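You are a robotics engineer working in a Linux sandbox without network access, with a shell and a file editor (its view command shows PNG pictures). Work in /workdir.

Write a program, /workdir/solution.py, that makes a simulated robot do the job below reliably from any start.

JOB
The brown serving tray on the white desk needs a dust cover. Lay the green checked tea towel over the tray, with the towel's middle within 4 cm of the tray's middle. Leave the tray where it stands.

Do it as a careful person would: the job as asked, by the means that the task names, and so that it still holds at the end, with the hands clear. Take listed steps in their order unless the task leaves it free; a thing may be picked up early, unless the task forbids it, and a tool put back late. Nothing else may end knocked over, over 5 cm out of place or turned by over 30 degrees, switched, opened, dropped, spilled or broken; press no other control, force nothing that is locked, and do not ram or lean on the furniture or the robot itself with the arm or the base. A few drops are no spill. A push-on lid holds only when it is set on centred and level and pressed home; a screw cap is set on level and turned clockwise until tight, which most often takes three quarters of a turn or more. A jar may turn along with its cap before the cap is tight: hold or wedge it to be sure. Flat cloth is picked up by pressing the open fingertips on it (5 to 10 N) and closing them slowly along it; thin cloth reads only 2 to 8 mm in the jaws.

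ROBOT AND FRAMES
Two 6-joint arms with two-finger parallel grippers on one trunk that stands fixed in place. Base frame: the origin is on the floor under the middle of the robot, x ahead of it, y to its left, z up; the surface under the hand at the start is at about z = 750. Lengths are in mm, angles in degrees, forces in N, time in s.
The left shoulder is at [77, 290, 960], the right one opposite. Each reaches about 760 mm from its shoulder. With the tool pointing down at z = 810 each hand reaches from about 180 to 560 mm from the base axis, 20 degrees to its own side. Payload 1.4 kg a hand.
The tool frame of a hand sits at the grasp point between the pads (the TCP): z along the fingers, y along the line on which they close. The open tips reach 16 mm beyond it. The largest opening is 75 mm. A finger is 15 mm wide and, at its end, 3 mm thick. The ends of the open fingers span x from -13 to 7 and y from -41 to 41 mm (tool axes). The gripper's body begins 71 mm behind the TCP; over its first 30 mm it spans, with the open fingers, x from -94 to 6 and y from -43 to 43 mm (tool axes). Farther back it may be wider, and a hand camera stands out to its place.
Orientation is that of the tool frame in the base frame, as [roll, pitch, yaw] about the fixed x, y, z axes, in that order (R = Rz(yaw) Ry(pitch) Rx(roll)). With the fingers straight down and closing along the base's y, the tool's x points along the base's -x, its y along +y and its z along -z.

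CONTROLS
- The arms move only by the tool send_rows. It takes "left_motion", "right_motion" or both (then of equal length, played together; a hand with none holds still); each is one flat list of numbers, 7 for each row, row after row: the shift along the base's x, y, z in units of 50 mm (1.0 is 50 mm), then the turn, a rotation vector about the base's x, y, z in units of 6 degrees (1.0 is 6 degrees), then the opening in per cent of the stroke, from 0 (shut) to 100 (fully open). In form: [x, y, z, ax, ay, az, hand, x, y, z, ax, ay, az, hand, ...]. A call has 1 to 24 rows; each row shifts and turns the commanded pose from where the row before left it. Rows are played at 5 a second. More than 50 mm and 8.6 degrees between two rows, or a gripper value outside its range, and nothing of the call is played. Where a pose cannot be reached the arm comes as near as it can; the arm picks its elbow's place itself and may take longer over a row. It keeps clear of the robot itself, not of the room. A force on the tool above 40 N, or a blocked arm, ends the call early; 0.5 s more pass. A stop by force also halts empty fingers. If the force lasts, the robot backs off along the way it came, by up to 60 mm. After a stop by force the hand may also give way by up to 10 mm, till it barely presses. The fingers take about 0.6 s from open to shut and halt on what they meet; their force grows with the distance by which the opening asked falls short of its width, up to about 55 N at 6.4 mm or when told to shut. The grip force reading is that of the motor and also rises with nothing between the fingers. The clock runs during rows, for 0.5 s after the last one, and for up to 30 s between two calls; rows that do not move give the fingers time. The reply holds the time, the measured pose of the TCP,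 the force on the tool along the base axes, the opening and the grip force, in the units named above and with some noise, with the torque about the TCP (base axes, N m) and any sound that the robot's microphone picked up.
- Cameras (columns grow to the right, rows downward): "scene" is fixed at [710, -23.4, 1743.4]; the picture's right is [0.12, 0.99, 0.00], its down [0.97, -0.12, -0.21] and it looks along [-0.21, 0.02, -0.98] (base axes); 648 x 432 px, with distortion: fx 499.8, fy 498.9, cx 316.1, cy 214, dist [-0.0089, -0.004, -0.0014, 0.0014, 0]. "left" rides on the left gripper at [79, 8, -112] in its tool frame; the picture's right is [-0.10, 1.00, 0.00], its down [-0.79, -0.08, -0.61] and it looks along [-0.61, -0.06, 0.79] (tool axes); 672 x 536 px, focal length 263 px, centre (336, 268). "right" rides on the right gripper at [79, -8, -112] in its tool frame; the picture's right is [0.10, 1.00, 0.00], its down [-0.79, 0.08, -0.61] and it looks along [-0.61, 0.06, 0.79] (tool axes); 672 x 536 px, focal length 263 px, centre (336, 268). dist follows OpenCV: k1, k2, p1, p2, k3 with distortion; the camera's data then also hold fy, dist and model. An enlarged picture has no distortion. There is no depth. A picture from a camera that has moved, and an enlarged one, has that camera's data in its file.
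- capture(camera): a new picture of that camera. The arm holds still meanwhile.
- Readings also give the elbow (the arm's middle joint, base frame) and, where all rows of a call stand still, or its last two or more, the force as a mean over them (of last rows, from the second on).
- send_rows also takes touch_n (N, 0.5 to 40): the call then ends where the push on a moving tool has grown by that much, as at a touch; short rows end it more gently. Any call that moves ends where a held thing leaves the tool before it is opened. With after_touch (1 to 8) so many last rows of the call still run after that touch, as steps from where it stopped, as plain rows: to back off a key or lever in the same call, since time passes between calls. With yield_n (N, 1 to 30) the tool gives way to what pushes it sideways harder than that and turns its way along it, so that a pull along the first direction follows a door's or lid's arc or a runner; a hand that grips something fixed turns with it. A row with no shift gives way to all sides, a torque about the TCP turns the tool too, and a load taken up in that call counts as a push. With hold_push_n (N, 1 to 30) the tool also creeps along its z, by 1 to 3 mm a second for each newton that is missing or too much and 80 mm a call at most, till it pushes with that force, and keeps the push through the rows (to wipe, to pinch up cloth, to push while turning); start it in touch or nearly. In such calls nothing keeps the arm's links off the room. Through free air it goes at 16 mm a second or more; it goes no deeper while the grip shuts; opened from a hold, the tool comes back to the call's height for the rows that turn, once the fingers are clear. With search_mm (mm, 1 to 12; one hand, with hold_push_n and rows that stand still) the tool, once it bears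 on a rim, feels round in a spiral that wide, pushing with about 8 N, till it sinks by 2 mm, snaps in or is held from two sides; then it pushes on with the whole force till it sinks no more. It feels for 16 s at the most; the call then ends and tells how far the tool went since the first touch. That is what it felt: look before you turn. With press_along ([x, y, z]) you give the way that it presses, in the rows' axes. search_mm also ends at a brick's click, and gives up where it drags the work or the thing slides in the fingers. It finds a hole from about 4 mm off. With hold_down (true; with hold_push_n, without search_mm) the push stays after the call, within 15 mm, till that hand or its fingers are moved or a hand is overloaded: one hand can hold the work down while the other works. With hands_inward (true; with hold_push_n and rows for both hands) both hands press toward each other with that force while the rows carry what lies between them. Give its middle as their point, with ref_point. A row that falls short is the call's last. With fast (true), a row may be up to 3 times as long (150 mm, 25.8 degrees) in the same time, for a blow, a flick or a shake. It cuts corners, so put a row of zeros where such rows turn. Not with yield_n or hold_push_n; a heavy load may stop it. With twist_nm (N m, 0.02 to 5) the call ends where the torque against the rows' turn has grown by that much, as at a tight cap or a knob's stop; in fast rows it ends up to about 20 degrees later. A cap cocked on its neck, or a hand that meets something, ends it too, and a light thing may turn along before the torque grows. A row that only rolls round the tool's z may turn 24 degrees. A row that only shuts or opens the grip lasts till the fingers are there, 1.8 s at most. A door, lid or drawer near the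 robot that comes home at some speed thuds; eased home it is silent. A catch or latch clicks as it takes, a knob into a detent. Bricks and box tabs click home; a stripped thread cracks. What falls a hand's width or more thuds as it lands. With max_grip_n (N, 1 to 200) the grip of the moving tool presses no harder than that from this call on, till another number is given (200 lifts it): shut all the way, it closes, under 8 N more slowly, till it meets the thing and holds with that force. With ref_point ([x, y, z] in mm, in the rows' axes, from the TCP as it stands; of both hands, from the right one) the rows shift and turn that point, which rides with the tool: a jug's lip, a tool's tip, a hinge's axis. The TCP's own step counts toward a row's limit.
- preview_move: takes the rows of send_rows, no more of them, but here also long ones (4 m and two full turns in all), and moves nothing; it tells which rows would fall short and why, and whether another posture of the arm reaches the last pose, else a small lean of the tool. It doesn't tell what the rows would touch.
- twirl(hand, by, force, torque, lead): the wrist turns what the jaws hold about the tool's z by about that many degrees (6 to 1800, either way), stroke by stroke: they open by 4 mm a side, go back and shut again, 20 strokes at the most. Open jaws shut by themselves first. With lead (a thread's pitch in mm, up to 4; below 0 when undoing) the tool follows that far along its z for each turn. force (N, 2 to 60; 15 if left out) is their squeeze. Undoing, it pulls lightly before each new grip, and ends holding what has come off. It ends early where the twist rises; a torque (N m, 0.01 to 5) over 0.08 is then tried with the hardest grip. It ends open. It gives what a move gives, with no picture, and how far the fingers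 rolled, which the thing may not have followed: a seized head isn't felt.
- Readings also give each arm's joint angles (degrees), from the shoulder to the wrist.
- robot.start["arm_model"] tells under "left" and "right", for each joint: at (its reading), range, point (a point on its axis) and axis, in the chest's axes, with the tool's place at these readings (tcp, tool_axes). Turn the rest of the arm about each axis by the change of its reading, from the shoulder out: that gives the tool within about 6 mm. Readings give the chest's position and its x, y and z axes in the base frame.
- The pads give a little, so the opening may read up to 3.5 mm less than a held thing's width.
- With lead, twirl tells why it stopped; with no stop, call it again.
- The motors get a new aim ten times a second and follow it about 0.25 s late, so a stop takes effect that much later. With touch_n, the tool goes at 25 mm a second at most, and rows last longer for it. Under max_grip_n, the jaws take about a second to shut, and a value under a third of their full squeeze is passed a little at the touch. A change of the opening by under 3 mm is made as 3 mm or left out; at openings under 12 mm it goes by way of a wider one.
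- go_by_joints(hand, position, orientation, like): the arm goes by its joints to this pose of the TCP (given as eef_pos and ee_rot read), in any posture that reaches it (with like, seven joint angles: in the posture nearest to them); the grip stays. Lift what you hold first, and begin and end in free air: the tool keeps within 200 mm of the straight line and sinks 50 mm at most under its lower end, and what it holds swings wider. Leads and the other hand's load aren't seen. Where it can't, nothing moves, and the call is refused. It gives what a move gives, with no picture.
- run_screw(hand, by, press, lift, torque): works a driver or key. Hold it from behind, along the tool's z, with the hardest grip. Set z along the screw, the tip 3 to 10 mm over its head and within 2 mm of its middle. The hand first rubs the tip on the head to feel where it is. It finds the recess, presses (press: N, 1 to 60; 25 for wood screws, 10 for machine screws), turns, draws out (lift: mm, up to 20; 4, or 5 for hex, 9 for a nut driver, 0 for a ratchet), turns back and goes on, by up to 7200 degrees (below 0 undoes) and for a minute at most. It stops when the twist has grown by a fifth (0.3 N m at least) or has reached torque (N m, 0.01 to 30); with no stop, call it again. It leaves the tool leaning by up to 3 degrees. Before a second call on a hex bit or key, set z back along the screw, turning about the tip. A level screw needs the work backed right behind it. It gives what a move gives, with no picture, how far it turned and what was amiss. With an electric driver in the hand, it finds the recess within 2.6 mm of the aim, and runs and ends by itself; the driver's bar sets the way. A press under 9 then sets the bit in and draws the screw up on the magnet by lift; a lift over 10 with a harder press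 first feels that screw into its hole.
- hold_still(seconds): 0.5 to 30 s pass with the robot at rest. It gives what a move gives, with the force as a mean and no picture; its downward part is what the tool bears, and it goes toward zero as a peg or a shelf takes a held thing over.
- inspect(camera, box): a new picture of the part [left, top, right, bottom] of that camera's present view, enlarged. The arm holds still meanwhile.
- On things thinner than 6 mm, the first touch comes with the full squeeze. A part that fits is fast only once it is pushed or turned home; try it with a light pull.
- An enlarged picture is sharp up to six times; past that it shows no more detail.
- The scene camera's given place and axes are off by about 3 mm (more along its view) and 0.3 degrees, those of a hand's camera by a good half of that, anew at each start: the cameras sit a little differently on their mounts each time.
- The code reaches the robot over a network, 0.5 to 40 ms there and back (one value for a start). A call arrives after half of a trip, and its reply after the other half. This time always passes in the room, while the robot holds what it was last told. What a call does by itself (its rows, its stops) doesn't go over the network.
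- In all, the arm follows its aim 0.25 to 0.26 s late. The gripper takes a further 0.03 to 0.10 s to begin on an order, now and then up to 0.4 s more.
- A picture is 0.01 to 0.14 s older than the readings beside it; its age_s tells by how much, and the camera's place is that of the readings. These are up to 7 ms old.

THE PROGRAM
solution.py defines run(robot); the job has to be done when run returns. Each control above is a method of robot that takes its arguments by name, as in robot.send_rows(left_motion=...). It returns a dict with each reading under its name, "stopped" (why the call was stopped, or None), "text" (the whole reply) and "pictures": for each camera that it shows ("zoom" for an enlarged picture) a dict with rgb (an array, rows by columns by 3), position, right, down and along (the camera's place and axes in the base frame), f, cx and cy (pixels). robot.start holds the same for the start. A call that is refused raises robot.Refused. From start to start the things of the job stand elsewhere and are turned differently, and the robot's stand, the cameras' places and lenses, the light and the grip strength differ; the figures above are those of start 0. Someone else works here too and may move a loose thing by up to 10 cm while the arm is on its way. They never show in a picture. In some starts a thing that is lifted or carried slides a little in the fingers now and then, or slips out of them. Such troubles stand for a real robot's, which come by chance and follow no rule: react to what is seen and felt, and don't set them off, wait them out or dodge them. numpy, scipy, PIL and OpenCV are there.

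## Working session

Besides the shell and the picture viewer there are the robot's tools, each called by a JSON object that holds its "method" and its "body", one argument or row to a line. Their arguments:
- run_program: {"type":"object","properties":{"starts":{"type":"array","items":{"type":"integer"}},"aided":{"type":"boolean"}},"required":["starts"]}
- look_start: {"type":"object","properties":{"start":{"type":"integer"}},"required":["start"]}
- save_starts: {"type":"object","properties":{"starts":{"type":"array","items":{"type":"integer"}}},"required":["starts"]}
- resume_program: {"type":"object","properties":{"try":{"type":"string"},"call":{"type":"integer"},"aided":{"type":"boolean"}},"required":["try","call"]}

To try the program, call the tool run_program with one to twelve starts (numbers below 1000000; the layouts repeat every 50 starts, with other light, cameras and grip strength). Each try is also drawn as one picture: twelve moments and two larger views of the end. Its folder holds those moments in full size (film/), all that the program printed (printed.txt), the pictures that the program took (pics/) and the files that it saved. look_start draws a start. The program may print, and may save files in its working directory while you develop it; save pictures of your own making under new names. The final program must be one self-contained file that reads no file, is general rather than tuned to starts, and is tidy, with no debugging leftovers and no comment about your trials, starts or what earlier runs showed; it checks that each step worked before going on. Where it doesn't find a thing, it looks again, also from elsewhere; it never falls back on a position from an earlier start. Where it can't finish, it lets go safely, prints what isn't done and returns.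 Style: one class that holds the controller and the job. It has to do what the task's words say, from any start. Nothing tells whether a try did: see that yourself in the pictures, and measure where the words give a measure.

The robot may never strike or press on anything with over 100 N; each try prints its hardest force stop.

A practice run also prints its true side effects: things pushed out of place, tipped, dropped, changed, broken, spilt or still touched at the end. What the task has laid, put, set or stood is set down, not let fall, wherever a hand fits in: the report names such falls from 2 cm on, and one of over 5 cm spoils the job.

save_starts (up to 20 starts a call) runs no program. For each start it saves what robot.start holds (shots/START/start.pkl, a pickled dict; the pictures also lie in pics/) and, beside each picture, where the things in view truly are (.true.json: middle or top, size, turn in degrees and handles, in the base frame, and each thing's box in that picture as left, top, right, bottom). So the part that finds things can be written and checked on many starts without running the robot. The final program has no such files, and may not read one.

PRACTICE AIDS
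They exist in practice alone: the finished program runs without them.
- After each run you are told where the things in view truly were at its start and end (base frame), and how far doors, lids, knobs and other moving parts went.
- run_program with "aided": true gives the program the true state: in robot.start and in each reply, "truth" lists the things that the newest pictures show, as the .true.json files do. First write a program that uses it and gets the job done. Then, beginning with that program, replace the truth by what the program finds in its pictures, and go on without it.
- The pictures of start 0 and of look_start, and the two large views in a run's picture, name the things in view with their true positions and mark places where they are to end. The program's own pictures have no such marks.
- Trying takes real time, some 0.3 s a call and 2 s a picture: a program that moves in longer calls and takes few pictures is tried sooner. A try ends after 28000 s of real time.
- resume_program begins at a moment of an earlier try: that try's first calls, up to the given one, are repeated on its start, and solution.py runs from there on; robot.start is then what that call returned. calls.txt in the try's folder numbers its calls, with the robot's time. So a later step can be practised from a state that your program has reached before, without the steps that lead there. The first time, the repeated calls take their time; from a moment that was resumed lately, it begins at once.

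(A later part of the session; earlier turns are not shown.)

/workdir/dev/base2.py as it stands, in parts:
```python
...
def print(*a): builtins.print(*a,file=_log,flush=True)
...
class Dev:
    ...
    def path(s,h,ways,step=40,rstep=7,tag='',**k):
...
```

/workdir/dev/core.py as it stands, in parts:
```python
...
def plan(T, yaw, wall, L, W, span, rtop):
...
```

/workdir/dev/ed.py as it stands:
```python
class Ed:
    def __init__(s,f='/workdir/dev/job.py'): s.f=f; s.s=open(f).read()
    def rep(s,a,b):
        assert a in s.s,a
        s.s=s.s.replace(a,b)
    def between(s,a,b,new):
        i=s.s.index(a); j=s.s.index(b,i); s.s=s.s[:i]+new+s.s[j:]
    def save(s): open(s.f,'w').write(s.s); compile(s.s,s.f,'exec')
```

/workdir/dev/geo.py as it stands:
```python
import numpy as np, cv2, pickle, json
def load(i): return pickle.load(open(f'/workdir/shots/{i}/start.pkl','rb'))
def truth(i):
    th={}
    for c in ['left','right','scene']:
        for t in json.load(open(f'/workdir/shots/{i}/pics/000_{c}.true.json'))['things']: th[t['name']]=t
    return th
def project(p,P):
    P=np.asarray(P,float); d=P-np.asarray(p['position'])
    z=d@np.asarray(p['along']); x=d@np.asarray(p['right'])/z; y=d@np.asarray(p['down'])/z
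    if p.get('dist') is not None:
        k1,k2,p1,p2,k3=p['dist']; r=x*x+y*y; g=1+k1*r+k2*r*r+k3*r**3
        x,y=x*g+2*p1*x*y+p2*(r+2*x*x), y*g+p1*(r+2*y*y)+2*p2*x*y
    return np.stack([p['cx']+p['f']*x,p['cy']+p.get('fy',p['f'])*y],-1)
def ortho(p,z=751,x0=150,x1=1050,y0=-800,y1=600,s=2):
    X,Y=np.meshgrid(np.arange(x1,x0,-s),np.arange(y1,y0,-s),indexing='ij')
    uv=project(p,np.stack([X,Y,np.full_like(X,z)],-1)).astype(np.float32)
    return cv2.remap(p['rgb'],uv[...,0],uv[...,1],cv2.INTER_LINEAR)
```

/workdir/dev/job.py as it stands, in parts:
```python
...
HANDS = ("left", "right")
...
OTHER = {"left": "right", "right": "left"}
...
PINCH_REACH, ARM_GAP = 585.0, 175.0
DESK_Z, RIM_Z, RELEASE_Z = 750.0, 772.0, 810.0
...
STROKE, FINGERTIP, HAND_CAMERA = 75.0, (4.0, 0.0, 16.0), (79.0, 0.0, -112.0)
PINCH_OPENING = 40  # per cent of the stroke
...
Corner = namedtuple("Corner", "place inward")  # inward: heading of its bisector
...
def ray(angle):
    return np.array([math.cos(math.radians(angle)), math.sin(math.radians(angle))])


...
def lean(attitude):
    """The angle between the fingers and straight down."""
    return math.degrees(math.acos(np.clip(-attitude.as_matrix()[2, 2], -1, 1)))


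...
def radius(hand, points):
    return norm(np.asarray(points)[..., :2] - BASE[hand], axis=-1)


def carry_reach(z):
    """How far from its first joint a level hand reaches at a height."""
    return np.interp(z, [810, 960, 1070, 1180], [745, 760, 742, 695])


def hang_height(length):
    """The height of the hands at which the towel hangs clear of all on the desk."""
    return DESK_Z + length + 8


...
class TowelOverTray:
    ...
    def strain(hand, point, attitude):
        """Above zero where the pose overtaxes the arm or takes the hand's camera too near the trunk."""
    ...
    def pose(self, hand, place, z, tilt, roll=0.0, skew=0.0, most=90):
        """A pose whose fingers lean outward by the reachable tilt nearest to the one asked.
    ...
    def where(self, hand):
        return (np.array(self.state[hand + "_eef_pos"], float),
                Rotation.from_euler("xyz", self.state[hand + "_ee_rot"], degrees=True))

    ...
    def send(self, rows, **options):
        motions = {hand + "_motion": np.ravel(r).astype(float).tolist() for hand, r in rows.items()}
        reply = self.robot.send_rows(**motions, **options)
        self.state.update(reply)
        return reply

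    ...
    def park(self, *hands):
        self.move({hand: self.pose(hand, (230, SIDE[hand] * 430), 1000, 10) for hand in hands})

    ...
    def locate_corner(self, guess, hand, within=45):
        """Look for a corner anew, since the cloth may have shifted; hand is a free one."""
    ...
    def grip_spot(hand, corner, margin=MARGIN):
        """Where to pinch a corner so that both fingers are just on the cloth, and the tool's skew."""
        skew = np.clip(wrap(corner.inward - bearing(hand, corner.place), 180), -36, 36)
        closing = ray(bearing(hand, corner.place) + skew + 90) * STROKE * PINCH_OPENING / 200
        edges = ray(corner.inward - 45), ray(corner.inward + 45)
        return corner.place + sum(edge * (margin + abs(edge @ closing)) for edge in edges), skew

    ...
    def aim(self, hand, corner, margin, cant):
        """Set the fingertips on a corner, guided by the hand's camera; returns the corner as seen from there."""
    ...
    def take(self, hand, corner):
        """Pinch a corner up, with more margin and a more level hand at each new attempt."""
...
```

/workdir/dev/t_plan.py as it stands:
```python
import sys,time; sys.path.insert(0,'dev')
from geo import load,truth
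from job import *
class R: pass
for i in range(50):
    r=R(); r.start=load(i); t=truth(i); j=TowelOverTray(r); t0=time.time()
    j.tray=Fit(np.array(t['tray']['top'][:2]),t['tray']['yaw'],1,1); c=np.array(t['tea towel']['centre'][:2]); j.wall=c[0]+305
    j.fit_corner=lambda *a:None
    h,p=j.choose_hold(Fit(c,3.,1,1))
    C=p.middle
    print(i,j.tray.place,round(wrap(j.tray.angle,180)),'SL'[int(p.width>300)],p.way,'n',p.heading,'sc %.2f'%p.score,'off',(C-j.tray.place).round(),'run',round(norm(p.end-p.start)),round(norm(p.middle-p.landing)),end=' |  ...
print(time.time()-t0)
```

View /workdir/pics/m.png

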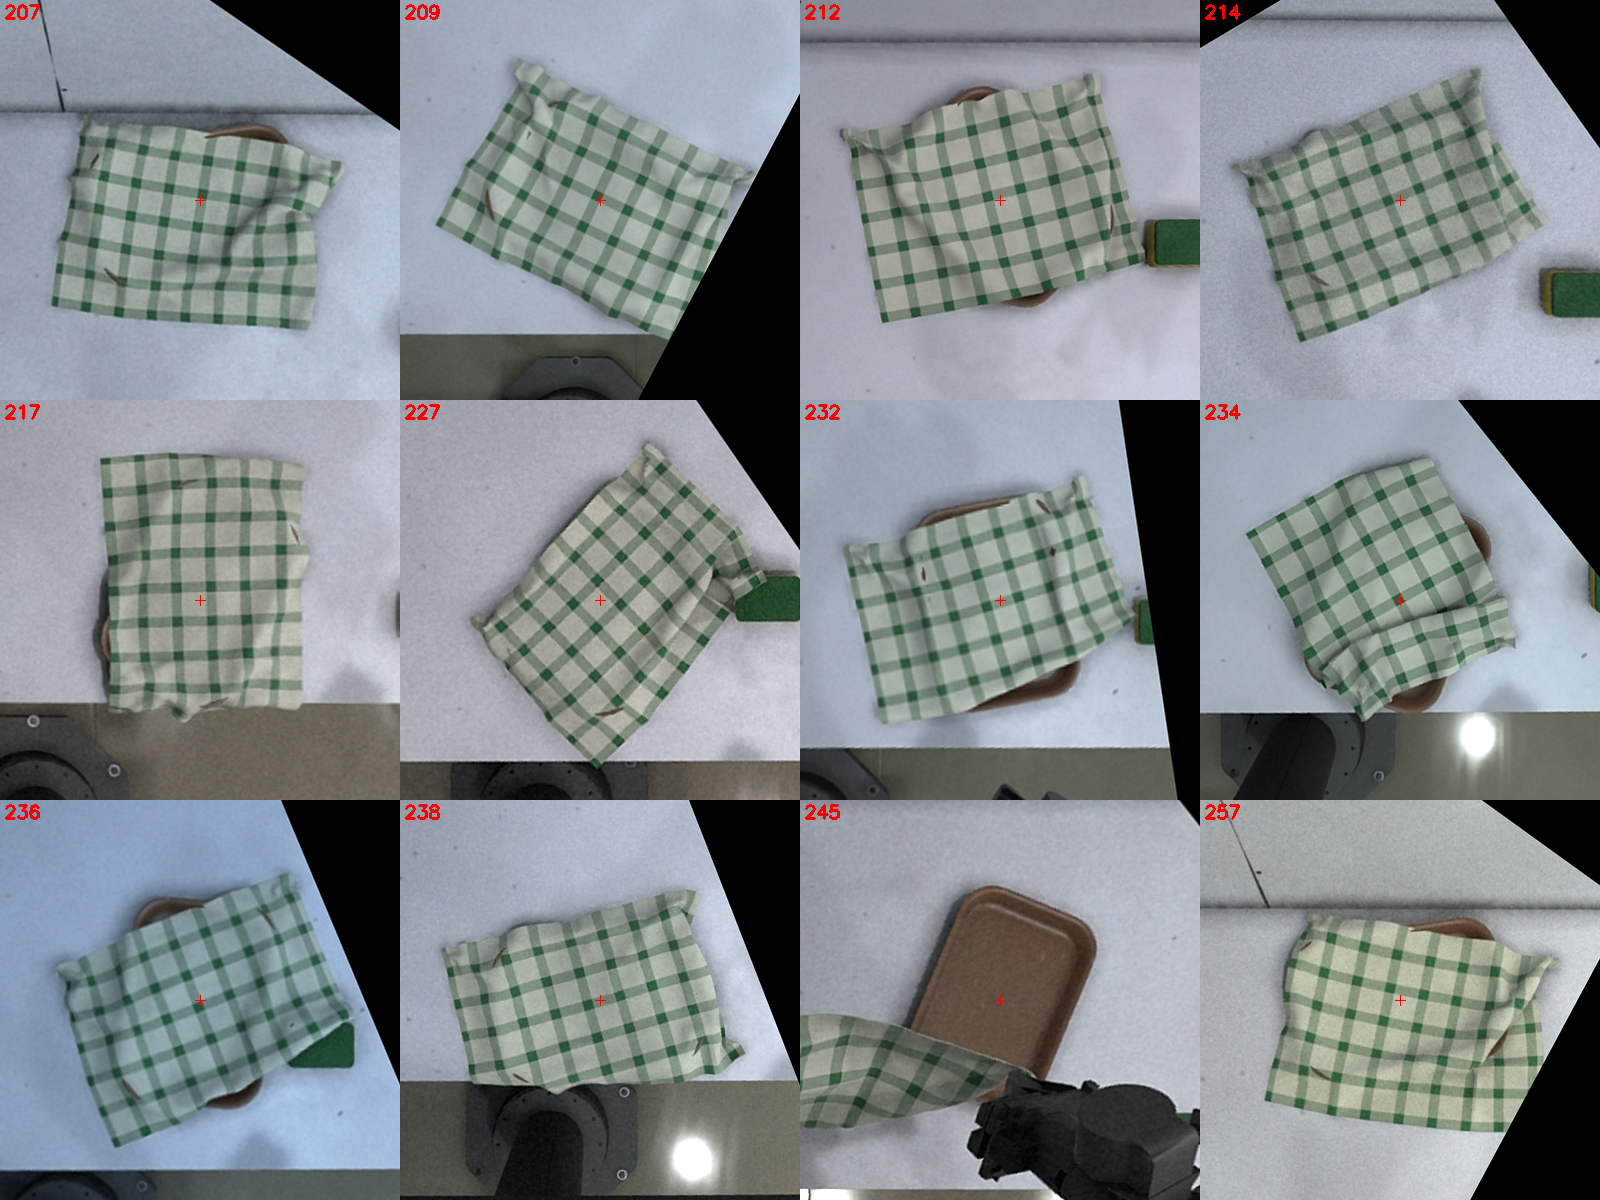

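```bash
cd /workdir && for s in 227 245; do grep -vE "^ (park|let_go)" runs/030_start$s/log.txt | awk '/^ hang/{exit} {print}' | tail -n +8 | sed 's/F=\[/[/; s/ J7=.*//; s/\. / /g; s/\.\]/]/g; s/  */ /g' | cut -c1-135 | grep -vE "touch t=[0-9.]+ . \[[0-9 -]+ (8[0-9][0-9]|7[89][0-9])\]"; echo; done
```

```text
 towel [600, 271, 751] [[388, 408, 752], [400, 112, 751], [816, 135, 754], [798, 431, 752]] open 0.99
 handview left [392.5 407.5] -50 guess [385 387.5] -46 miss [ 5.3 21.2] z 752
 rise t=10.6 l [385 360 809] err=[-10 -3 -14] [ 1 0 -3] w=29.9 gf=0.1 tilt=19
 touch t=13.2 l [403 388 768] err=[7 2 5] [-4 -1 4] w=29.9 gf=0.2 tilt=21
 towel [600, 271, 751] [[387, 408, 752], [400, 112, 751], [816, 135, 754], [798, 432, 752]] open 1.0
 handview left [385 410] -46 guess [392.5 407.5] -50 miss [-8 0.1] z 752
PRESS t=15.8 l [411 390 767] [-4 -1 11] w=12.9 gf=0.6 tilt=23
SHUT t=16.9 l [411 390 767] [-1 -0 9] w=2.1 gf=52.5 tilt=23
 rise t=18.2 l [390 384 800] err=[-22 -6 -22] [ 4 0 -2] w=2.1 gf=53.2 tilt=20
 towel [585, 279, 755] [[381, 403, 785], [389, 122, 751], [806, 149, 754], [772, 445, 752]] open 0.95
corner [385 105] 408 guess [395 95] 408 off 17
 touch t=24.5 r [399 121 768] err=[1 2 6] [5 4 4] w=29.7 gf=0.2 tilt=20
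 towel [585, 279, 755] [[381, 403, 786], [389, 123, 751], [806, 149, 754], [772, 445, 752]] open 0.95
 handview right [390 117.5] 400 guess [385 105] 408 miss [10.2 12 ] z 753
 rise t=25.9 r [394 115 800] err=[ -5 -6 -23] [ 6 6 -2] w=29.7 gf=0.0 tilt=18
 touch t=28.5 r [411 136 769] err=[3 5 7] [-1 -3 2] w=29.7 gf=0.1 tilt=21
 towel [585, 279, 755] [[381, 403, 786], [389, 124, 751], [806, 149, 754], [772, 445, 752]] open 0.95
 handview right [392.5 115 ] 408 guess [390 117.5] 400 miss [-1.9 -2.6] z 754
PRESS t=31.1 r [415 142 768] [6 7 8] w=13.6 gf=0.1 tilt=25
SHUT t=43.1 r [417 145 767] [-2 -2 6] w=1.2 gf=0.1 tilt=26
 rise t=44.9 r [400 123 780] err=[-17 -22 -42] [ 3 4 -2] w=0.0 gf=41.0 tilt=19
 rise t=46.2 r [400 121 833] err=[ 0 -2 -2] [-2 -1 -4] w=0.0 gf=40.6 tilt=19
 towel [585, 279, 755] [[382, 403, 787], [390, 123, 751], [806, 149, 754], [772, 445, 752]] open 0.95
corner [385 107.5] 408 guess [385 105] 408 off 16
 touch t=60.0 r [404 130 769] err=[4 6 6] [-1 -1 4] w=29.9 gf=0.1 tilt=21
 towel [585, 279, 755] [[382, 403, 787], [391, 127, 751], [806, 149, 754], [772, 445, 752]] open 0.94
 handview right [392.5 117.5] 408 guess [385 107.5] 408 miss [4.6 5.3] z 753
 rise t=61.5 r [396 119 796] err=[ -8 -11 -28] [-6 -7 -2] w=29.9 gf=0.1 tilt=18
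 touch t=63.9 r [410 138 769] err=[2 5 6] [-6 -7 2] w=29.9 gf=0.1 tilt=23
 towel [584, 279, 754] [[383, 403, 787], [387, 125, 751], [803, 148, 754], [772, 445, 752]] open 0.95
 handview right [390 115] 408 guess [392.5 117.5] 408 miss [-3.7 -5 ] z 754
PRESS t=66.1 r [414 144 767] [5 8 6] w=13.8 gf=0.0 tilt=27
SHUT t=67.2 r [414 145 766] [2 2 6] w=0.0 gf=41.0 tilt=27
 towel [584, 279, 755] [[383, 403, 787], [399, 128, 751], [803, 148, 754], [772, 445, 752]] open 0.94
 handview right [402.5 120 ] 408 guess [390 115] 408 miss [ 3.4 -8.7] z 751
 rise t=68.6 r [397 123 775] err=[-17 -22 -47] [-1 -2 -2] w=0.0 gf=40.1 tilt=20
 towel [584, 279, 754] [[383, 403, 787], [388, 123, 751], [803, 148, 754], [772, 445, 752]] open 0.95
corner [385 107.5] 408 guess [385 108] 408 off 15
 touch t=82.2 r [406 134 769] err=[3 7 7] [6 7 3] w=29.9 gf=0.0 tilt=22
 towel [584, 279, 754] [[383, 403, 788], [388, 126, 751], [803, 148, 754], [772, 445, 752]] open 0.95
 handview right [387.5 117.5] 404 guess [385 107.5] 408 miss [-1 -0] z 754
 rise t=83.7 r [400 125 802] err=[ -6 -9 -22] [-6 -7 -2] w=29.9 gf=0.1 tilt=19
 touch t=86.1 r [410 137 769] err=[2 5 6] [1 2 3] w=29.9 gf=0.1 tilt=23
 towel [583, 279, 754] [[383, 404, 788], [387, 126, 751], [802, 148, 754], [772, 445, 752]] open 0.95
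 handview right [387.5 117.5] 404 guess [387.5 117.5] 404 miss [-5.3 -3.8] z 753
PRESS t=88.3 r [415 144 767] [2 4 6] w=14.0 gf=1.1 tilt=26
SHUT t=89.4 r [415 144 767] [-4 -6 6] w=1.6 gf=53.3 tilt=26
 rise t=90.7 r [404 131 784] err=[-11 -14 -38] [ 1 1 -3] w=1.6 gf=53.0 tilt=22
 draw_near t=99.5 l [376 381 798] err=[2 1 6] [-4 -1 1] w=2.1 gf=52.7 tilt=0
 draw_near t=99.5 r [384 134 808] err=[-2 4 16] [-4 -5 2] w=1.6 gf=52.9 tilt=22
 make_room t=107.3 r [343 -16 827] err=[ -1 -8 -13] [ 4 5 -1] w=1.6 gf=53.6 tilt=19
 towel [386, 154, 744] [[284, 116, 598], [327, -32, 813], [595, 115, 754], [462, 383, 752]] open 0.63
corner [590 100] 522 guess [603 106] 498 off 15
 touch t=113.1 l [565 108 770] err=[ 7 -2 7] [ 9 -4 3] w=29.9 gf=0.0 tilt=22
 towel [387, 153, 743] [[308, 115, 592], [327, -32, 813], [597, 115, 755], [463, 381, 752]] open 0.64
 handview left [597.5 110 ] 518 guess [590 100] 522 miss [ 5.9 12.1] z 754
 rise t=114.5 l [553 113 802] err=[-12 4 -23] [ 0 -0 -2] w=29.9 gf=0.0 tilt=19
 touch t=116.9 l [569 121 770] err=[ 6 -2 7] [ 5 -2 3] w=29.9 gf=0.0 tilt=22
 towel [387, 153, 743] [[310, 115, 592], [327, -32, 813], [596, 115, 756], [462, 382, 752]] open 0.63
 handview left [597.5 112.5] 518 guess [597.5 110 ] 518 miss [1.8 2.3] z 754
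PRESS t=119.3 l [572 122 768] [ 5 -3 8] w=12.9 gf=0.1 tilt=24
SHUT t=126.8 l [575 120 768] [ 4 -2 5] w=0.0 gf=36.0 tilt=25
 towel [390, 147, 744] [[311, 117, 594], [327, -33, 813], [599, 102, 758], [475, 370, 752]] open 0.64
 handview left [597.5 95 ] 514 guess [597.5 112.5] 518 miss [ -4.3 -12 ] z 753
 rise t=128.2 l [552 128 784] err=[-23 8 -39] [-6 2 -2] w=0.0 gf=36.2 tilt=19
 towel [390, 147, 744] [[311, 117, 594], [327, -33, 813], [598, 102, 756], [474, 371, 752]] open 0.64
corner [592.5 85 ] 518 guess [590 100] 522 off 17
 touch t=140.9 l [563 95 770] err=[ 6 -3 8] [ 5 -2 5] w=29.9 gf=0.1 tilt=21
 towel [391, 146, 744] [[311, 117, 594], [327, -33, 813], [600, 101, 757], [474, 371, 752]] open 0.64
 handview left [605 97.5] 518 guess [592.5 85 ] 518 miss [15.5 12.3] z 755
 rise t=142.3 l [551 100 798] err=[-11 5 -27] [-6 3 -2] w=29.9 gf=0.1 tilt=19
 touch t=144.7 l [573 109 770] err=[ 5 -3 8] [ 2 -2 2] w=29.9 gf=0.0 tilt=22
 towel [391, 147, 744] [[311, 116, 594], [327, -33, 813], [600, 101, 757], [474, 371, 752]] open 0.64
 handview left [602.5 100 ] 518 guess [605 97.5] 518 miss [2.5 0 ] z 755
PRESS t=147.5 l [576 107 769] [ 4 -1 8] w=14.0 gf=0.3 tilt=24
SHUT t=148.6 l [576 106 769] [-5 2 7] w=1.6 gf=52.8 tilt=24
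 rise t=149.9 l [556 116 782] err=[-21 9 -42] [ 5 -3 -2] w=1.6 gf=53.1 tilt=19

 towel [600, 221, 751] [[387, 357, 752], [400, 62, 751], [816, 85, 754], [798, 381, 752]] open 0.99
 handview left [387.5 355 ] -42 guess [390 355] -42 miss [-1.1 0.7] z 751
PRESS t=11.8 l [405 333 766] [ 0 0 10] w=14.3 gf=0.6 tilt=22
SHUT t=12.7 l [407 333 766] [-2 0 9] w=2.0 gf=49.7 tilt=22
 rise t=14.0 l [393 332 802] err=[-14 -1 -19] [ 1 -0 -2] w=2.0 gf=49.9 tilt=20
 towel [589, 227, 754] [[372, 346, 787], [391, 72, 751], [809, 96, 754], [777, 392, 752]] open 0.95
corner [392.5 72.5] 408 guess [400 65] 408 off 1
 touch t=20.2 r [409 91 768] err=[4 5 6] [1 1 3] w=30.2 gf=0.1 tilt=21
 towel [589, 227, 754] [[372, 347, 788], [394, 74, 751], [808, 96, 754], [777, 392, 752]] open 0.95
 handview right [397.5 65 ] 416 guess [392.5 72.5] 408 miss [ 1.7 -5.8] z 753
 rise t=21.7 r [401 83 800] err=[ -8 -8 -23] [-1 -2 -2] w=30.2 gf=0.0 tilt=18
 touch t=24.1 r [409 85 768] err=[3 4 5] [-3 -2 4] w=30.1 gf=0.0 tilt=21
 towel [587, 227, 754] [[372, 346, 788], [390, 74, 751], [806, 95, 754], [777, 392, 752]] open 0.96
 handview right [395 65] 412 guess [397.5 65 ] 416 miss [ 0.6 -0.3] z 752
PRESS t=26.4 r [416 88 767] [2 3 7] w=14.0 gf=0.1 tilt=23
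SHUT t=27.5 r [417 89 766] [2 3 8] w=0.0 gf=39.1 tilt=24
 towel [586, 228, 754] [[372, 346, 788], [396, 80, 751], [804, 94, 754], [777, 391, 752]] open 0.94
 handview right [392.5 72.5] 412 guess [395 65] 412 miss [-10 1.9] z 751
 rise t=29.0 r [399 70 783] err=[-17 -20 -38] [-1 -1 -2] w=0.0 gf=38.8 tilt=18
 towel [581, 226, 753] [[372, 346, 788], [378, 75, 751], [796, 89, 754], [776, 387, 752]] open 0.96
corner [382.5 75 ] 408 guess [392 72] 408 off 4
 touch t=42.7 r [402 98 768] err=[4 6 6] [3 5 2] w=30.0 gf=0.0 tilt=21
 towel [581, 226, 754] [[372, 347, 789], [380, 77, 751], [796, 89, 754], [776, 387, 752]] open 0.96
 handview right [387.5 67.5] 412 guess [382.5 75 ] 408 miss [ 0.4 -10.8] z 753
 rise t=44.2 r [394 90 803] err=[ -7 -8 -20] [ 1 -1 -2] w=30.0 gf=0.1 tilt=19
 touch t=46.6 r [406 89 768] err=[5 4 6] [2 2 4] w=30.0 gf=0.1 tilt=21
 towel [580, 226, 754] [[372, 347, 789], [380, 78, 751], [795, 89, 754], [776, 387, 752]] open 0.96
 handview right [385 67.5] 412 guess [387.5 67.5] 412 miss [-6.3 -1.8] z 753
PRESS t=48.7 r [410 93 767] [2 3 8] w=14.2 gf=0.7 tilt=24
SHUT t=49.8 r [410 93 767] [0 2 7] w=1.7 gf=49.9 tilt=24
 rise t=51.2 r [398 79 789] err=[-12 -14 -33] [ 3 4 -2] w=1.7 gf=50.5 tilt=20
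 draw_near t=59.9 l [381 330 798] err=[ 2 -0 6] [-1 0 3] w=1.9 gf=50.3 tilt=1
 draw_near t=59.9 r [383 81 806] err=[ 0 2 14] [-4 -3 2] w=1.6 gf=49.8 tilt=21
 make_room t=67.5 r [332 -34 828] err=[ -1 -4 -11] [ 1 3 -0] w=1.4 gf=49.6 tilt=18
 towel [380, 133, 751] [[322, 197, 703], [317, -44, 817], [580, 40, 754], [507, 329, 752]] open 0.66
corner [582.5 42.5] 510 guess [588 75] 498 off 3
 touch t=72.3 l [556 56 779] err=[-2 -0 -2] [-4 3 1] w=29.9 gf=0.1 tilt=19
 touch t=73.5 l [559 55 769] err=[ 6 -4 7] [11 -5 2] w=29.9 gf=0.0 tilt=21
 towel [377, 119, 738] [[344, 111, 583], [315, -44, 822], [582, 49, 754], [483, 331, 752]] open 0.62
 handview left [580 52.5] 518 guess [582.5 42.5] 510 miss [-5 8.1] z 754
 rise t=75.0 l [551 60 802] err=[ -8 4 -22] [-6 2 -2] w=29.9 gf=0.0 tilt=19
 touch t=77.3 l [550 65 769] err=[ 2 -2 7] [ 1 -1 1] w=30.0 gf=0.4 tilt=21
 towel [377, 119, 738] [[344, 111, 582], [306, -35, 821], [582, 50, 754], [483, 331, 752]] open 0.62
 handview left [580 52.5] 514 guess [580 52.5] 518 miss [4.8 0.2] z 754
PRESS t=80.1 l [554 62 767] [ 3 -2 7] w=13.9 gf=0.6 tilt=24
SHUT t=87.9 l [556 62 767] [-2 0 6] w=0.0 gf=38.6 tilt=25
 towel [382, 114, 738] [[336, 104, 578], [306, -32, 821], [595, 60, 756], [477, 333, 752]] open 0.64
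 handview left [592.5 65 ] 518 guess [580 52.5] 514 miss [ 9.7 14.1] z 752
 rise t=89.4 l [535 72 784] err=[-20 10 -39] [ 1 0 -2] w=0.0 gf=38.6 tilt=20
 towel [381, 114, 737] [[338, 103, 578], [306, -33, 821], [594, 61, 755], [475, 334, 752]] open 0.64
corner [597.5 62.5] 518 guess [582 42] 510 off 3
 touch t=102.6 l [567 74 769] err=[ 4 -4 6] [ 5 -3 3] w=29.9 gf=0.0 tilt=22
 towel [381, 114, 737] [[336, 104, 578], [307, -33, 822], [596, 61, 755], [475, 334, 752]] open 0.64
 handview left [595 67.5] 522 guess [597.5 62.5] 518 miss [1.8 3 ] z 753
PRESS t=105.4 l [570 75 767] [ 4 -2 8] w=13.7 gf=0.0 tilt=24
SHUT t=112.8 l [573 74 767] [-1 0 7] w=0.0 gf=30.3 tilt=25
 towel [385, 108, 738] [[338, 106, 581], [307, -33, 821], [598, 48, 757], [488, 322, 752]] open 0.64
 handview left [595 50] 518 guess [595 67.5] 522 miss [ -5 -12.3] z 752
 rise t=114.3 l [548 85 775] err=[-25 10 -47] [ 0 0 -3] w=0.0 gf=31.1 tilt=18
 towel [383, 108, 738] [[338, 104, 580], [307, -33, 822], [594, 46, 756], [486, 322, 752]] open 0.64
corner [597.5 50 ] 518 guess [598 62] 518 off 5
 touch t=127.6 l [563 63 768] err=[ 4 -3 6] [ 8 -4 4] w=30.0 gf=0.1 tilt=21
 towel [384, 107, 738] [[338, 105, 581], [307, -33, 822], [596, 45, 757], [486, 322, 752]] open 0.65
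 handview left [595 47.5] 518 guess [597.5 50 ] 518 miss [ 6.2 -4.8] z 753
PRESS t=130.4 l [565 60 767] [ 8 -4 7] w=13.9 gf=0.1 tilt=23
SHUT t=131.6 l [566 59 767] [ 3 -1 7] w=1.6 gf=50.4 tilt=24
 rise t=132.9 l [544 70 775] err=[-22 11 -47] [ 0 0 -3] w=1.6 gf=50.0 tilt=18
```

```bash
cd /workdir && awk '$2>76 && $2<90' runs/030_start245/calls.txt; cat > solution.py <<'E'
def run(robot):
    def show(r): print({k: r[k] for k in ('clock','left_width','left_finger_force','left_wrist_force','stopped')}, [l for l in r['text'].split('\n') if not l.startswith(('left_','right_','chest','clock'))])
    show(robot.start)
    show(robot.send_rows(left_motion=[0]*7))
    show(robot.send_rows(left_motion=[0]*7))
    show(robot.send_rows(left_motion=[0]*7*5))
    show(robot.send_rows(left_motion=[0,0,.1,0,0,0,0]*2))
    show(robot.send_rows(left_motion=[0,0,.5,0,0,0,0]*2))
E
```

```text
54 77.3 s send_rows
55 77.3 s capture
56 80.1 s send_rows
57 85.7 s send_rows
58 86.6 s send_rows
59 87.9 s send_rows
60 88.0 s capture
61 89.4 s send_rows
```

{"method": "resume_program", "body": {
  "try": "030_start245",
  "call": 56
}}

```text
start 245: the program ran to its end; ended at 90 s after 5 calls; force stops 0; side effects: towel is still touched; picture: runs/031_start245/film.png
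truly, at the start (base frame, mm): tea towel middle [600.0, 221.0, 751.0], its own corners [[387.0, 357.0, 752.0], [400.0, 62.0, 751.0], [816.0, 85.0, 754.0], [798.0, 381.0, 752.0]], 99% lying open; tray top [591.0, -275.0, 754.0], turned 158.0 degrees; serving tray middle [591.0, -275.0, 761.0], turned 158.0 degrees; sponge middle [392.0, -500.0, 766.0]
truly, at the end (base frame, mm): tea towel middle [380.0, 115.0, 737.0], its own corners [[338.0, 104.0, 578.0], [307.0, -33.0, 822.0], [592.0, 59.0, 755.0], [476.0, 333.0, 752.0]], 64% lying open; tray top [591.0, -275.0, 754.0], turned 158.0 degrees; serving tray middle [591.0, -275.0, 761.0], turned 158.0 degrees
{'clock': 80.1, 'left_width': 13.9, 'left_finger_force': 0.1, 'left_wrist_force': [3.5, -2.5, 7.3], 'stopped': None} ["left joints allow a turn about the tool's z of: [110.0, -120.0]"]
{'clock': 85.7, 'left_width': 0.0, 'left_finger_force': 0.8, 'left_wrist_force': [2.9, -2.6, 6.1], 'stopped': None} ["left joints allow a turn about the tool's z of: [110.0, -120.0]"]
{'clock': 86.4, 'left_width': 0.0, 'left_finger_force': 1.0, 'left_wrist_force': [3.1, -1.3, 7.3], 'stopped': None} ["left joints allow a turn about the tool's z of: [110.0, -120.0]"]
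{'clock': 87.9, 'left_width': 0.0, 'left_finger_force': 1.5, 'left_wrist_force': [2.4, -1.6, 6.2], 'stopped': None} ["left joints allow a turn about the tool's z of: [110.0, -120.0]"]
{'clock': 88.9, 'left_width': 0.0, 'left_finger_force': 1.2, 'left_wrist_force': [1.6, -1.0, 2.7], 'stopped': None} ["left joints allow a turn about the tool's z of: [110.0, -120.0]"]
{'clock': 89.8, 'left_width': 0.0, 'left_finger_force': 0.1, 'left_wrist_force': [1.7, -1.1, -2.3], 'stopped': None} ["left joints allow a turn about the tool's z of: [110.0, -120.0]"]
```

```bash
cd /workdir && grep -vE "^ (park|let_go|touch|rise)" runs/030_start234/log.txt | sed 's/F=\[/[/; s/\. / /g; s/\.\]/]/g; s/  */ /g' | cut -c1-150 | head -48; ls runs/030_start234/pics/*scene.png | wc -l
```

```text
 towel [600, 271, 751] [[387, 407, 752], [400, 112, 751], [816, 135, 754], [798, 431, 752]] open 0.99
 towel [600, 271, 751] [[387, 407, 752], [400, 112, 751], [816, 135, 754], [798, 431, 752]] open 0.99
plan 0.912 -1 296.0 n 15 [ 663 -192] [ 325 -283] run 350 tow 0 off [0 0] clutter (array([ 470., -670]), array([ 540., -540]))
plan 0.936 1 418.0 n 25 [ 276 -336] [ 566 -201] run 320 tow 0 off [0 0] clutter (array([ 470., -670]), array([ 540., -540]))
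 towel [600, 271, 751] [[387, 407, 751], [400, 112, 751], [816, 135, 754], [798, 431, 752]] open 0.99
 handview left [387.5 400 ] 318 guess [382.5 410 ] 318 miss [ 9.5 -9.1] z 747
 towel [600, 271, 751] [[387, 407, 752], [400, 112, 751], [816, 135, 754], [798, 431, 752]] open 0.99
 handview left [385 400] 318 guess [387.5 400 ] 318 miss [-7.3 -0.2] z 749
PRESS t=15.4 l [410 380 763] [-1 -0 9] w=15.0 gf=0.0 tilt=22 J7=-36
SHUT t=16.3 l [412 378 762] [-2 -0 7] w=0.0 gf=40.7 tilt=23 J7=-36
 towel [602, 275, 751] [[397, 417, 754], [396, 123, 751], [815, 134, 754], [800, 431, 752]] open 0.98
 handview left [402.5 412.5] 314 guess [385 400] 318 miss [ 0.1 12.3] z 746
 towel [601, 274, 751] [[392, 418, 753], [398, 120, 751], [815, 134, 754], [800, 431, 752]] open 0.99
corner [390 422.5] 314 guess [382 410] 318 off 4
 towel [601, 274, 751] [[393, 418, 751], [398, 120, 751], [815, 134, 754], [800, 431, 752]] open 0.99
 handview left [392.5 412.5] 318 guess [390 422.5] 314 miss [ 5.8 -5.4] z 748
 towel [601, 274, 751] [[391, 417, 752], [398, 120, 751], [815, 134, 754], [800, 431, 752]] open 0.99
 handview left [390 410] 318 guess [392.5 412.5] 318 miss [-10.3 -0.1] z 749
PRESS t=36.2 l [419 390 762] [-0 0 10] w=13.4 gf=0.7 tilt=23 J7=-36
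SHUT t=37.1 l [422 390 762] [0 2 8] w=1.9 gf=53.9 tilt=24 J7=-36
 make_room t=39.7 l [375 326 821] err=[3 2 4] [ 5 2 -1] w=1.9 gf=54.3 tilt=20 J7=-1
 towel [574, 273, 758] [[350, 324, 806], [388, 124, 751], [803, 160, 754], [733, 451, 752]] open 0.86
corner [385 127.5] 408 guess [398 115] 408 off 4
 towel [574, 273, 758] [[349, 324, 806], [390, 131, 751], [803, 160, 754], [733, 451, 752]] open 0.86
 handview right [385 140] 408 guess [385 127.5] 408 miss [-2.3 8.8] z 760
 towel [573, 272, 758] [[349, 324, 807], [388, 125, 751], [802, 160, 754], [733, 451, 752]] open 0.86
 handview right [380 135] 408 guess [385 140] 408 miss [-3.2 -2.7] z 760
PRESS t=53.4 r [401 161 775] [4 4 9] w=13.1 gf=0.3 tilt=26 J7=5
SHUT t=54.4 r [401 162 775] [2 2 9] w=1.6 gf=54.5 tilt=27 J7=5
 hang t=61.0 l [ 438 161 1175] err=[-2 5 -1] [ -8 4 -10] w=1.9 gf=54.0 tilt=40 J7=19
 hang t=61.0 r [ 442 -48 1181] err=[2 8 5] [7 7 8] w=1.6 gf=54.1 tilt=48 J7=-11
 towel [465, 81, 1001] [[418, 150, 1160], [430, -55, 1160], [458, -36, 782], [418, 242, 829]] open 0.16
traystill [ 480 -247.5] -20.0 True
plan 0.912 -1 296.0 n 15 [ 663 -192] [ 325 -283] run 350 tow 0 off [0 0] clutter (array([ 470., -670]), array([ 540., -540]))
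 carry t=65.7 l [ 636 -89 1173] err=[ 0 0 -3] [2 0 1] w=1.9 gf=53.2 tilt=89 J7=49
 carry t=65.7 r [ 690 -294 1181] err=[-0 1 5] [-13 0 -7] w=1.6 gf=54.1 tilt=72 J7=-58
 carry t=66.5 l [ 636 -90 1179] err=[1 0 3] [-3 1 -1] w=1.9 gf=54.2 tilt=90 J7=50
 carry t=66.5 r [ 692 -296 1175] err=[ 2 -1 -1] [5 1 4] w=1.6 gf=54.0 tilt=72 J7=-58
 towel [674, -160, 1020] [[619, -119, 1176], [696, -311, 1150], [697, -248, 788], [696, -42, 850]] open 0.13
traystill [ 480 -247.5] -20.0 False
 put_down t=77.8 l [ 299 -188 821] err=[ 2 -8 11] [1 0 2] w=1.9 gf=53.7 tilt=17 J7=74
 put_down t=77.8 r [ 352 -386 812] err=[-0 -0 2] [ 4 0 -1] w=1.6 gf=53.4 tilt=15 J7=-68
 put_down t=78.6 l [ 295 -178 806] err=[-2 2 -4] [-4 7 -1] w=1.9 gf=54.5 tilt=14 J7=75
 put_down t=78.6 r [ 352 -386 811] err=[-1 -1 1] [-5 0 1] w=1.6 gf=54.2 tilt=15 J7=-68
 towel [453, -236, 767] [[262, -205, 796], [338, -398, 805], [633, -292, 751], [529, -28, 752]] open 0.72
HELD seen [-39 10] cov 0.94 spr 0.80 true [-29 15] |33| open 0.72 al/ac 24,22 S-1 n15 run350 tow0
 put_down t=87.4 l [ 637 -92 1160] err=[ 2 -2 -16] [-10 6 -5] w=1.9 gf=54.1 tilt=88 J7=49
 put_down t=87.4 r [ 694 -296 1153] err=[ 4 -2 -23] [-3 -1 -5] w=1.6 gf=53.5 tilt=69 J7=-58
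12
```

View /workdir/runs/030_start234/film.png

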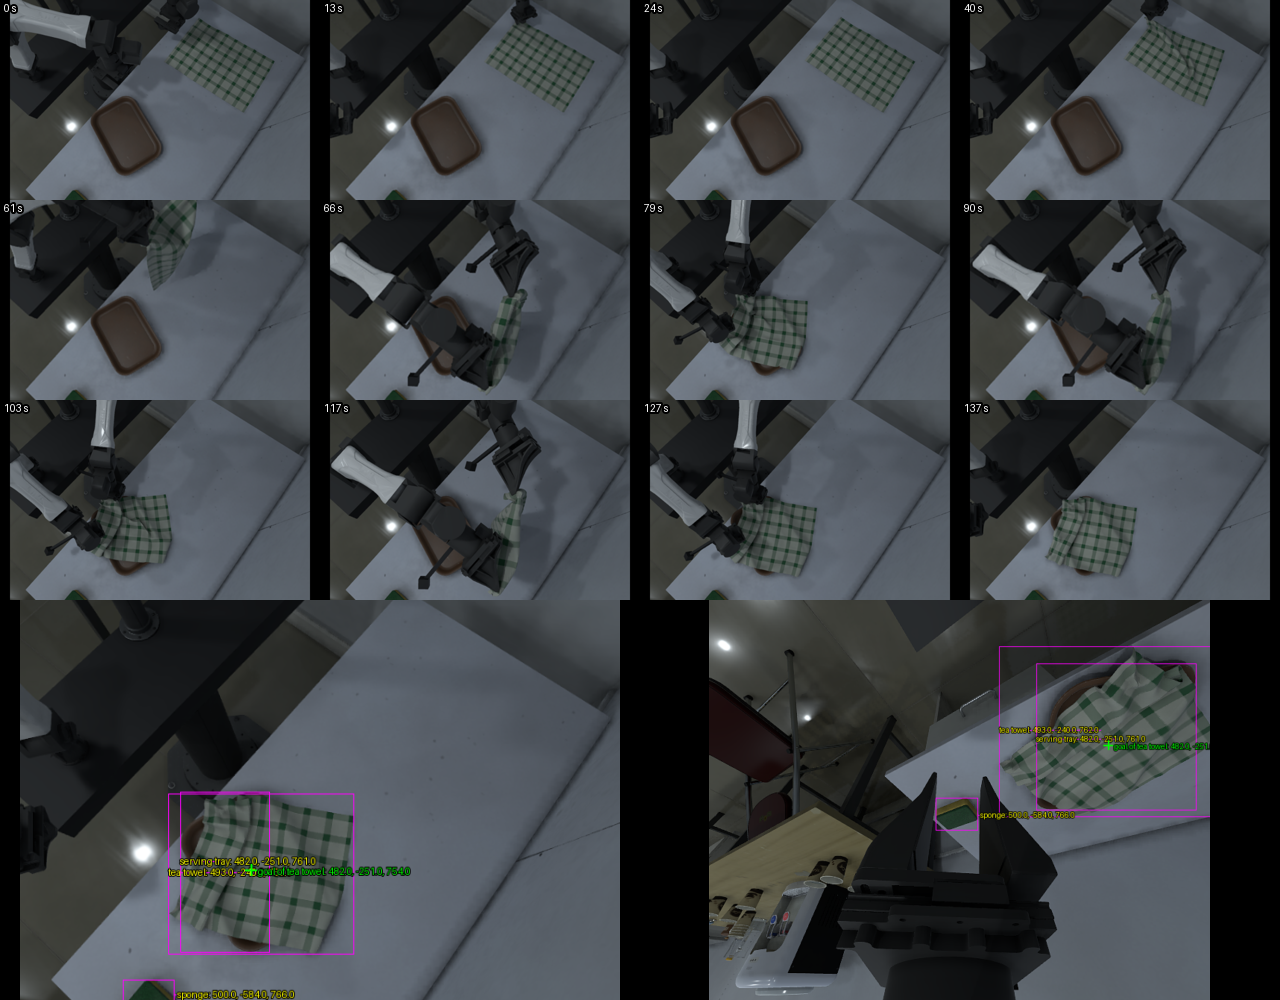

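```bash
cd /workdir && cat > dev/t_reach.py <<'E'
import sys; sys.path.insert(0,'dev')
from job import *
j=TowelOverTray.__new__(TowelOverTray)
for z in (800,810,835,900,1055,1175):
    out=[]
    for r in range(690,785,10):
        for roll in (-75,):
            p,a=j.pose('right',(60+r,-300),z,15,roll,most=np.interp(z,[810,900],[78,95]))
            out.append(f"{r}:{j.strain('right',p,a):.0f}/{lean(a):.0f}")
    print(z,' '.join(out))
E
python3 dev/t_reach.py; grep -hE "^ tow" runs/030_start207/log.txt runs/030_start257/log.txt; grep -E "^ put_down" runs/030_start207/log.txt | head -4
```

```text
800 690:-2/48 700:-4/52 710:-4/56 720:-3/60 730:-0/64 740:-1/72 750:6/78 760:15/78 770:25/78 780:35/78
810 690:-2/48 700:-4/52 710:-4/56 720:-3/60 730:-1/64 740:-0/70 750:4/78 760:14/78 770:23/78 780:33/78
835 690:-0/48 700:-3/52 710:-4/56 720:-4/60 730:-2/64 740:-2/70 750:-0/78 760:8/82 770:18/82 780:28/82
900 690:-4/52 700:-1/54 710:-3/58 720:-4/62 730:-4/66 740:-2/70 750:-2/76 760:0/88 770:10/88 780:20/88
1055 690:-3/66 700:-0/68 710:-3/72 720:-4/76 730:-4/80 740:-2/84 750:-0/90 760:6/94 770:16/94 780:26/94
1175 690:-1/84 700:-3/88 710:-2/92 720:4/94 730:13/94 740:22/94 750:31/94 760:40/94 770:49/94 780:59/94
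 tow t=131.9 r [ 735. -230.  816.] err=[ -2.  -0. -19.] F=[ 1.  1. -2.] w=1.7 gf=60.1 tilt=44 J7=-77
 tow t=135.5 r [ 806. -362.  854.] err=[ 6.  2. 19.] F=[-13.   1.   2.] w=1.7 gf=59.6 tilt=71 J7=-78
 tow t=137.0 r [ 803. -365.  816.] err=[ 3. -1.  6.] F=[-8.  1.  4.] w=1.7 gf=60.0 tilt=74 J7=-79
 tow t=106.1 r [ 733. -253.  820.] err=[ -5.  -0. -15.] F=[-11.  -1.   0.] w=1.6 gf=59.7 tilt=42 J7=-77
 tow t=109.8 r [ 803. -384.  845.] err=[ 3.  2. 10.] F=[-18.   1.   5.] w=1.6 gf=60.0 tilt=72 J7=-78
 tow t=111.2 r [ 803. -387.  813.] err=[ 2. -0.  3.] F=[-10.   0.   4.] w=1.6 gf=59.7 tilt=77 J7=-79
 put_down t=77.7 l [781. 154. 810.] err=[-2.  3.  0.] F=[-14.   3.   3.] w=1.7 gf=59.4 tilt=71 J7=40
 put_down t=77.7 r [ 717. -183.  812.] err=[-7.  5.  2.] F=[-17.  -5.   1.] w=1.7 gf=59.5 tilt=41 J7=-77
 put_down t=78.5 l [787. 151. 821.] err=[ 4. -0. 11.] F=[-12.   2.   4.] w=1.7 gf=60.2 tilt=74 J7=40
 put_down t=78.5 r [ 725. -188.  813.] err=[2. 0. 3.] F=[ 1. -0.  1.] w=1.7 gf=60.2 tilt=43 J7=-77
```

```bash
cd /workdir && cat > dev/p4.py <<'E'
import sys; sys.path.insert(0,'dev')
from ed import Ed
e=Ed()
e.between("PINCH_OPENING = 40","\nCELL = 2.5",'''PINCH_OPENING = 55  # per cent of the stroke
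MARGIN = 8.0        # between an open fingertip and the edge of the cloth
HELD_WIDTH = 1.0    # the least that the jaws read with a fold of cloth between them
LEAD = 38.0         # how far the held edge lands beyond the hands
''')
e.rep('''# landing, middle: where''','''Grip = namedtuple("Grip", "depth force")        # depth: how far from the corner it holds the edge
# landing, middle: where''')
e.rep("self.holding = {}  # hand: how far in from the corner it holds the edge","self.holding = {}  # hand: its Grip")
e.between("    def all_held(self):","    def park(",'''    def holds(self, hand):
        """Empty jaws read next to nothing, and their motor pushes less than it did on the cloth."""
        return self.state[hand + "_width"] > 0.5 or self.state[hand + "_finger_force"] > 0.88 * self.holding[hand].force

    def all_held(self):
        return all(map(self.holds, self.holding))

''')
e.rep("def grip_spot(hand, corner, margin=MARGIN):","def grip_spot(hand, corner, opening=PINCH_OPENING):")
e.rep("* STROKE * PINCH_OPENING / 200\n        edges","* STROKE * opening / 200\n        edges")
e.rep("sum(edge * (margin + abs","sum(edge * (MARGIN + abs")
e.rep("sum(self.holding.get(hand, 33) for hand in HANDS)","sum(self.holding[hand].depth if hand in self.holding else 40 for hand in HANDS)")
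e.rep("def within_reach(self, hand, places, z):\n        reach = radius(hand, places)\n        return (reach > 170) & (reach < carry_reach(z)) &",
      "def within_reach(self, hand, places, farthest):\n        reach = radius(hand, places)\n        return (reach > 170) & (reach < farthest) &")
e.rep("np.where(runs < 100, RELEASE_Z, hang_height(length)))","carry_reach(np.where(runs < 100, RELEASE_Z, hang_height(length))))")
e.rep("* diagonal, RELEASE_Z)","* diagonal, FULL_REACH)")
e.rep("PINCH_REACH, ARM_GAP = 585.0, 175.0","PINCH_REACH, FULL_REACH, ARM_GAP = 585.0, 755.0, 175.0")
e.rep("drift=(0.0, -6.0)","drift=(0.0, 0.0)")
e.rep("np.array([way * (length / 2 - 50), 0]) - drift","np.array([way * (length / 2 - LEAD), 7]) - drift")
e.rep("short = np.maximum(length - 50 - run, 0)","short = np.maximum(length - LEAD - run, 0)")
e.rep("plan.score - 0.0002 * beyond","plan.score - 0.0001 * beyond")
e.rep("        self.opening[hand] = PINCH_OPENING\n","")
e.rep("def aim(self, hand, corner, margin, cant):","def aim(self, hand, corner, cant):")
e.rep("self.grip_spot(hand, corner, margin)","self.grip_spot(hand, corner, self.opening[hand])")
e.between("        openings = [PINCH_OPENING] * 3","        self.send({hand: [[0] * 6 + [opening]","        openings = [self.opening[hand]] * 2 + list(range(self.opening[hand], 24, -5))\n")
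e.rep("self.send({hand: [0] * 6 + [20]})","self.send({hand: [0] * 6 + [25]})")
e.rep("with more margin and a more level hand at each new attempt","with a wider and more level hand at each new attempt")
e.rep('''        for attempt in range(5):
            seen = self.aim(hand, corner, MARGIN + 3 * attempt, cant)''','''        for attempt, opening in enumerate((PINCH_OPENING, 60, 70, 70, 80, 80)):
            self.opening[hand] = opening
            seen = self.aim(hand, corner, cant)''')
e.rep('''                        self.holding[hand] = (STROKE * PINCH_OPENING / 200 - offset @ ray(seen.inward)) / math.sqrt(2)
''','''                        depth = (STROKE * opening / 200 - offset @ ray(seen.inward)) / math.sqrt(2)
                        self.holding[hand] = Grip(depth, max(self.state[hand + "_finger_force"], 45))
''')
e.rep('''        self.take(OTHER[hand], self.locate_corner(near, OTHER[hand]))
        spot = self.grip_spot(hand, far)[0]
''','''        found = self.locate_corner(near, OTHER[hand])
        self.take(OTHER[hand], found)
        far = Corner(far.place + found.place - near.place, far.inward)
        spot = self.grip_spot(hand, far)[0]
''')
e.rep("(drag - lift / 6, 0)","(drag - lift / 3, 0)")
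e.rep('''        score -= 3 * np.maximum(radius(hand, places) - PINCH_REACH, 0)
''','''        score -= 3 * np.maximum(radius(hand, places) - PINCH_REACH, 0)
        score -= 3 * np.maximum(self.front + 90 - places[:, 0], 0)
''')
e.rep("drift = np.array([0.0, -6.0])","drift = np.zeros(2)")
e.rep("((16, 0.7), (22, 0.62), (math.inf, 0))","((17, 0.74), (22, 0.66), (math.inf, 0))")
e.rep("error < norm(plan.middle - self.tray.place) / 2 + tolerance","error < math.hypot(norm(plan.middle - self.tray.place), tolerance)")
e.rep("drift += [(middle - plan.landing) @ ray","drift += [0.8 * (middle - plan.landing) @ ray")
e.save()
E
python3 dev/p4.py; cat dev/job.py dev/dbg.py > solution.py; python3 dev/t_plan.py | grep -oE "[0-9]+ \[[^|]*S -1[^|]*|^7 .*|\| 7 .*"
```

```text
5 [ 407. -136.] 42 S -1 n 25 sc 0.99 off [0. 0.] run 455 0
| 7 [ 766. -185.] -81 L 1 n -10 sc 0.58 off [-36.  -7.] run 335 200
11 [ 415. -185.] -16 S -1 n 0 sc 0.98 off [0. 0.] run 400 0
13 [ 439. -135.] 21 S -1 n 15 sc 1.00 off [0. 0.] run 455 0
16 [ 375. -230.] -11 S -1 n 5 sc 0.96 off [15.  1.] run 420 0 
25 [477. -95.] 16 S -1 n 10 sc 1.00 off [0. 0.] run 420 0
39 [ 498. -202.] -3 S -1 n 15 sc 0.96 off [0. 0.] run 370 0
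42 [ 477. -237.] 20 S -1 n 15 sc 0.97 off [-3. 10.] run 380 0 
49 [ 374. -196.] 40 S -1 n 10 sc 0.93 off [15.  3.] run 455 0
```

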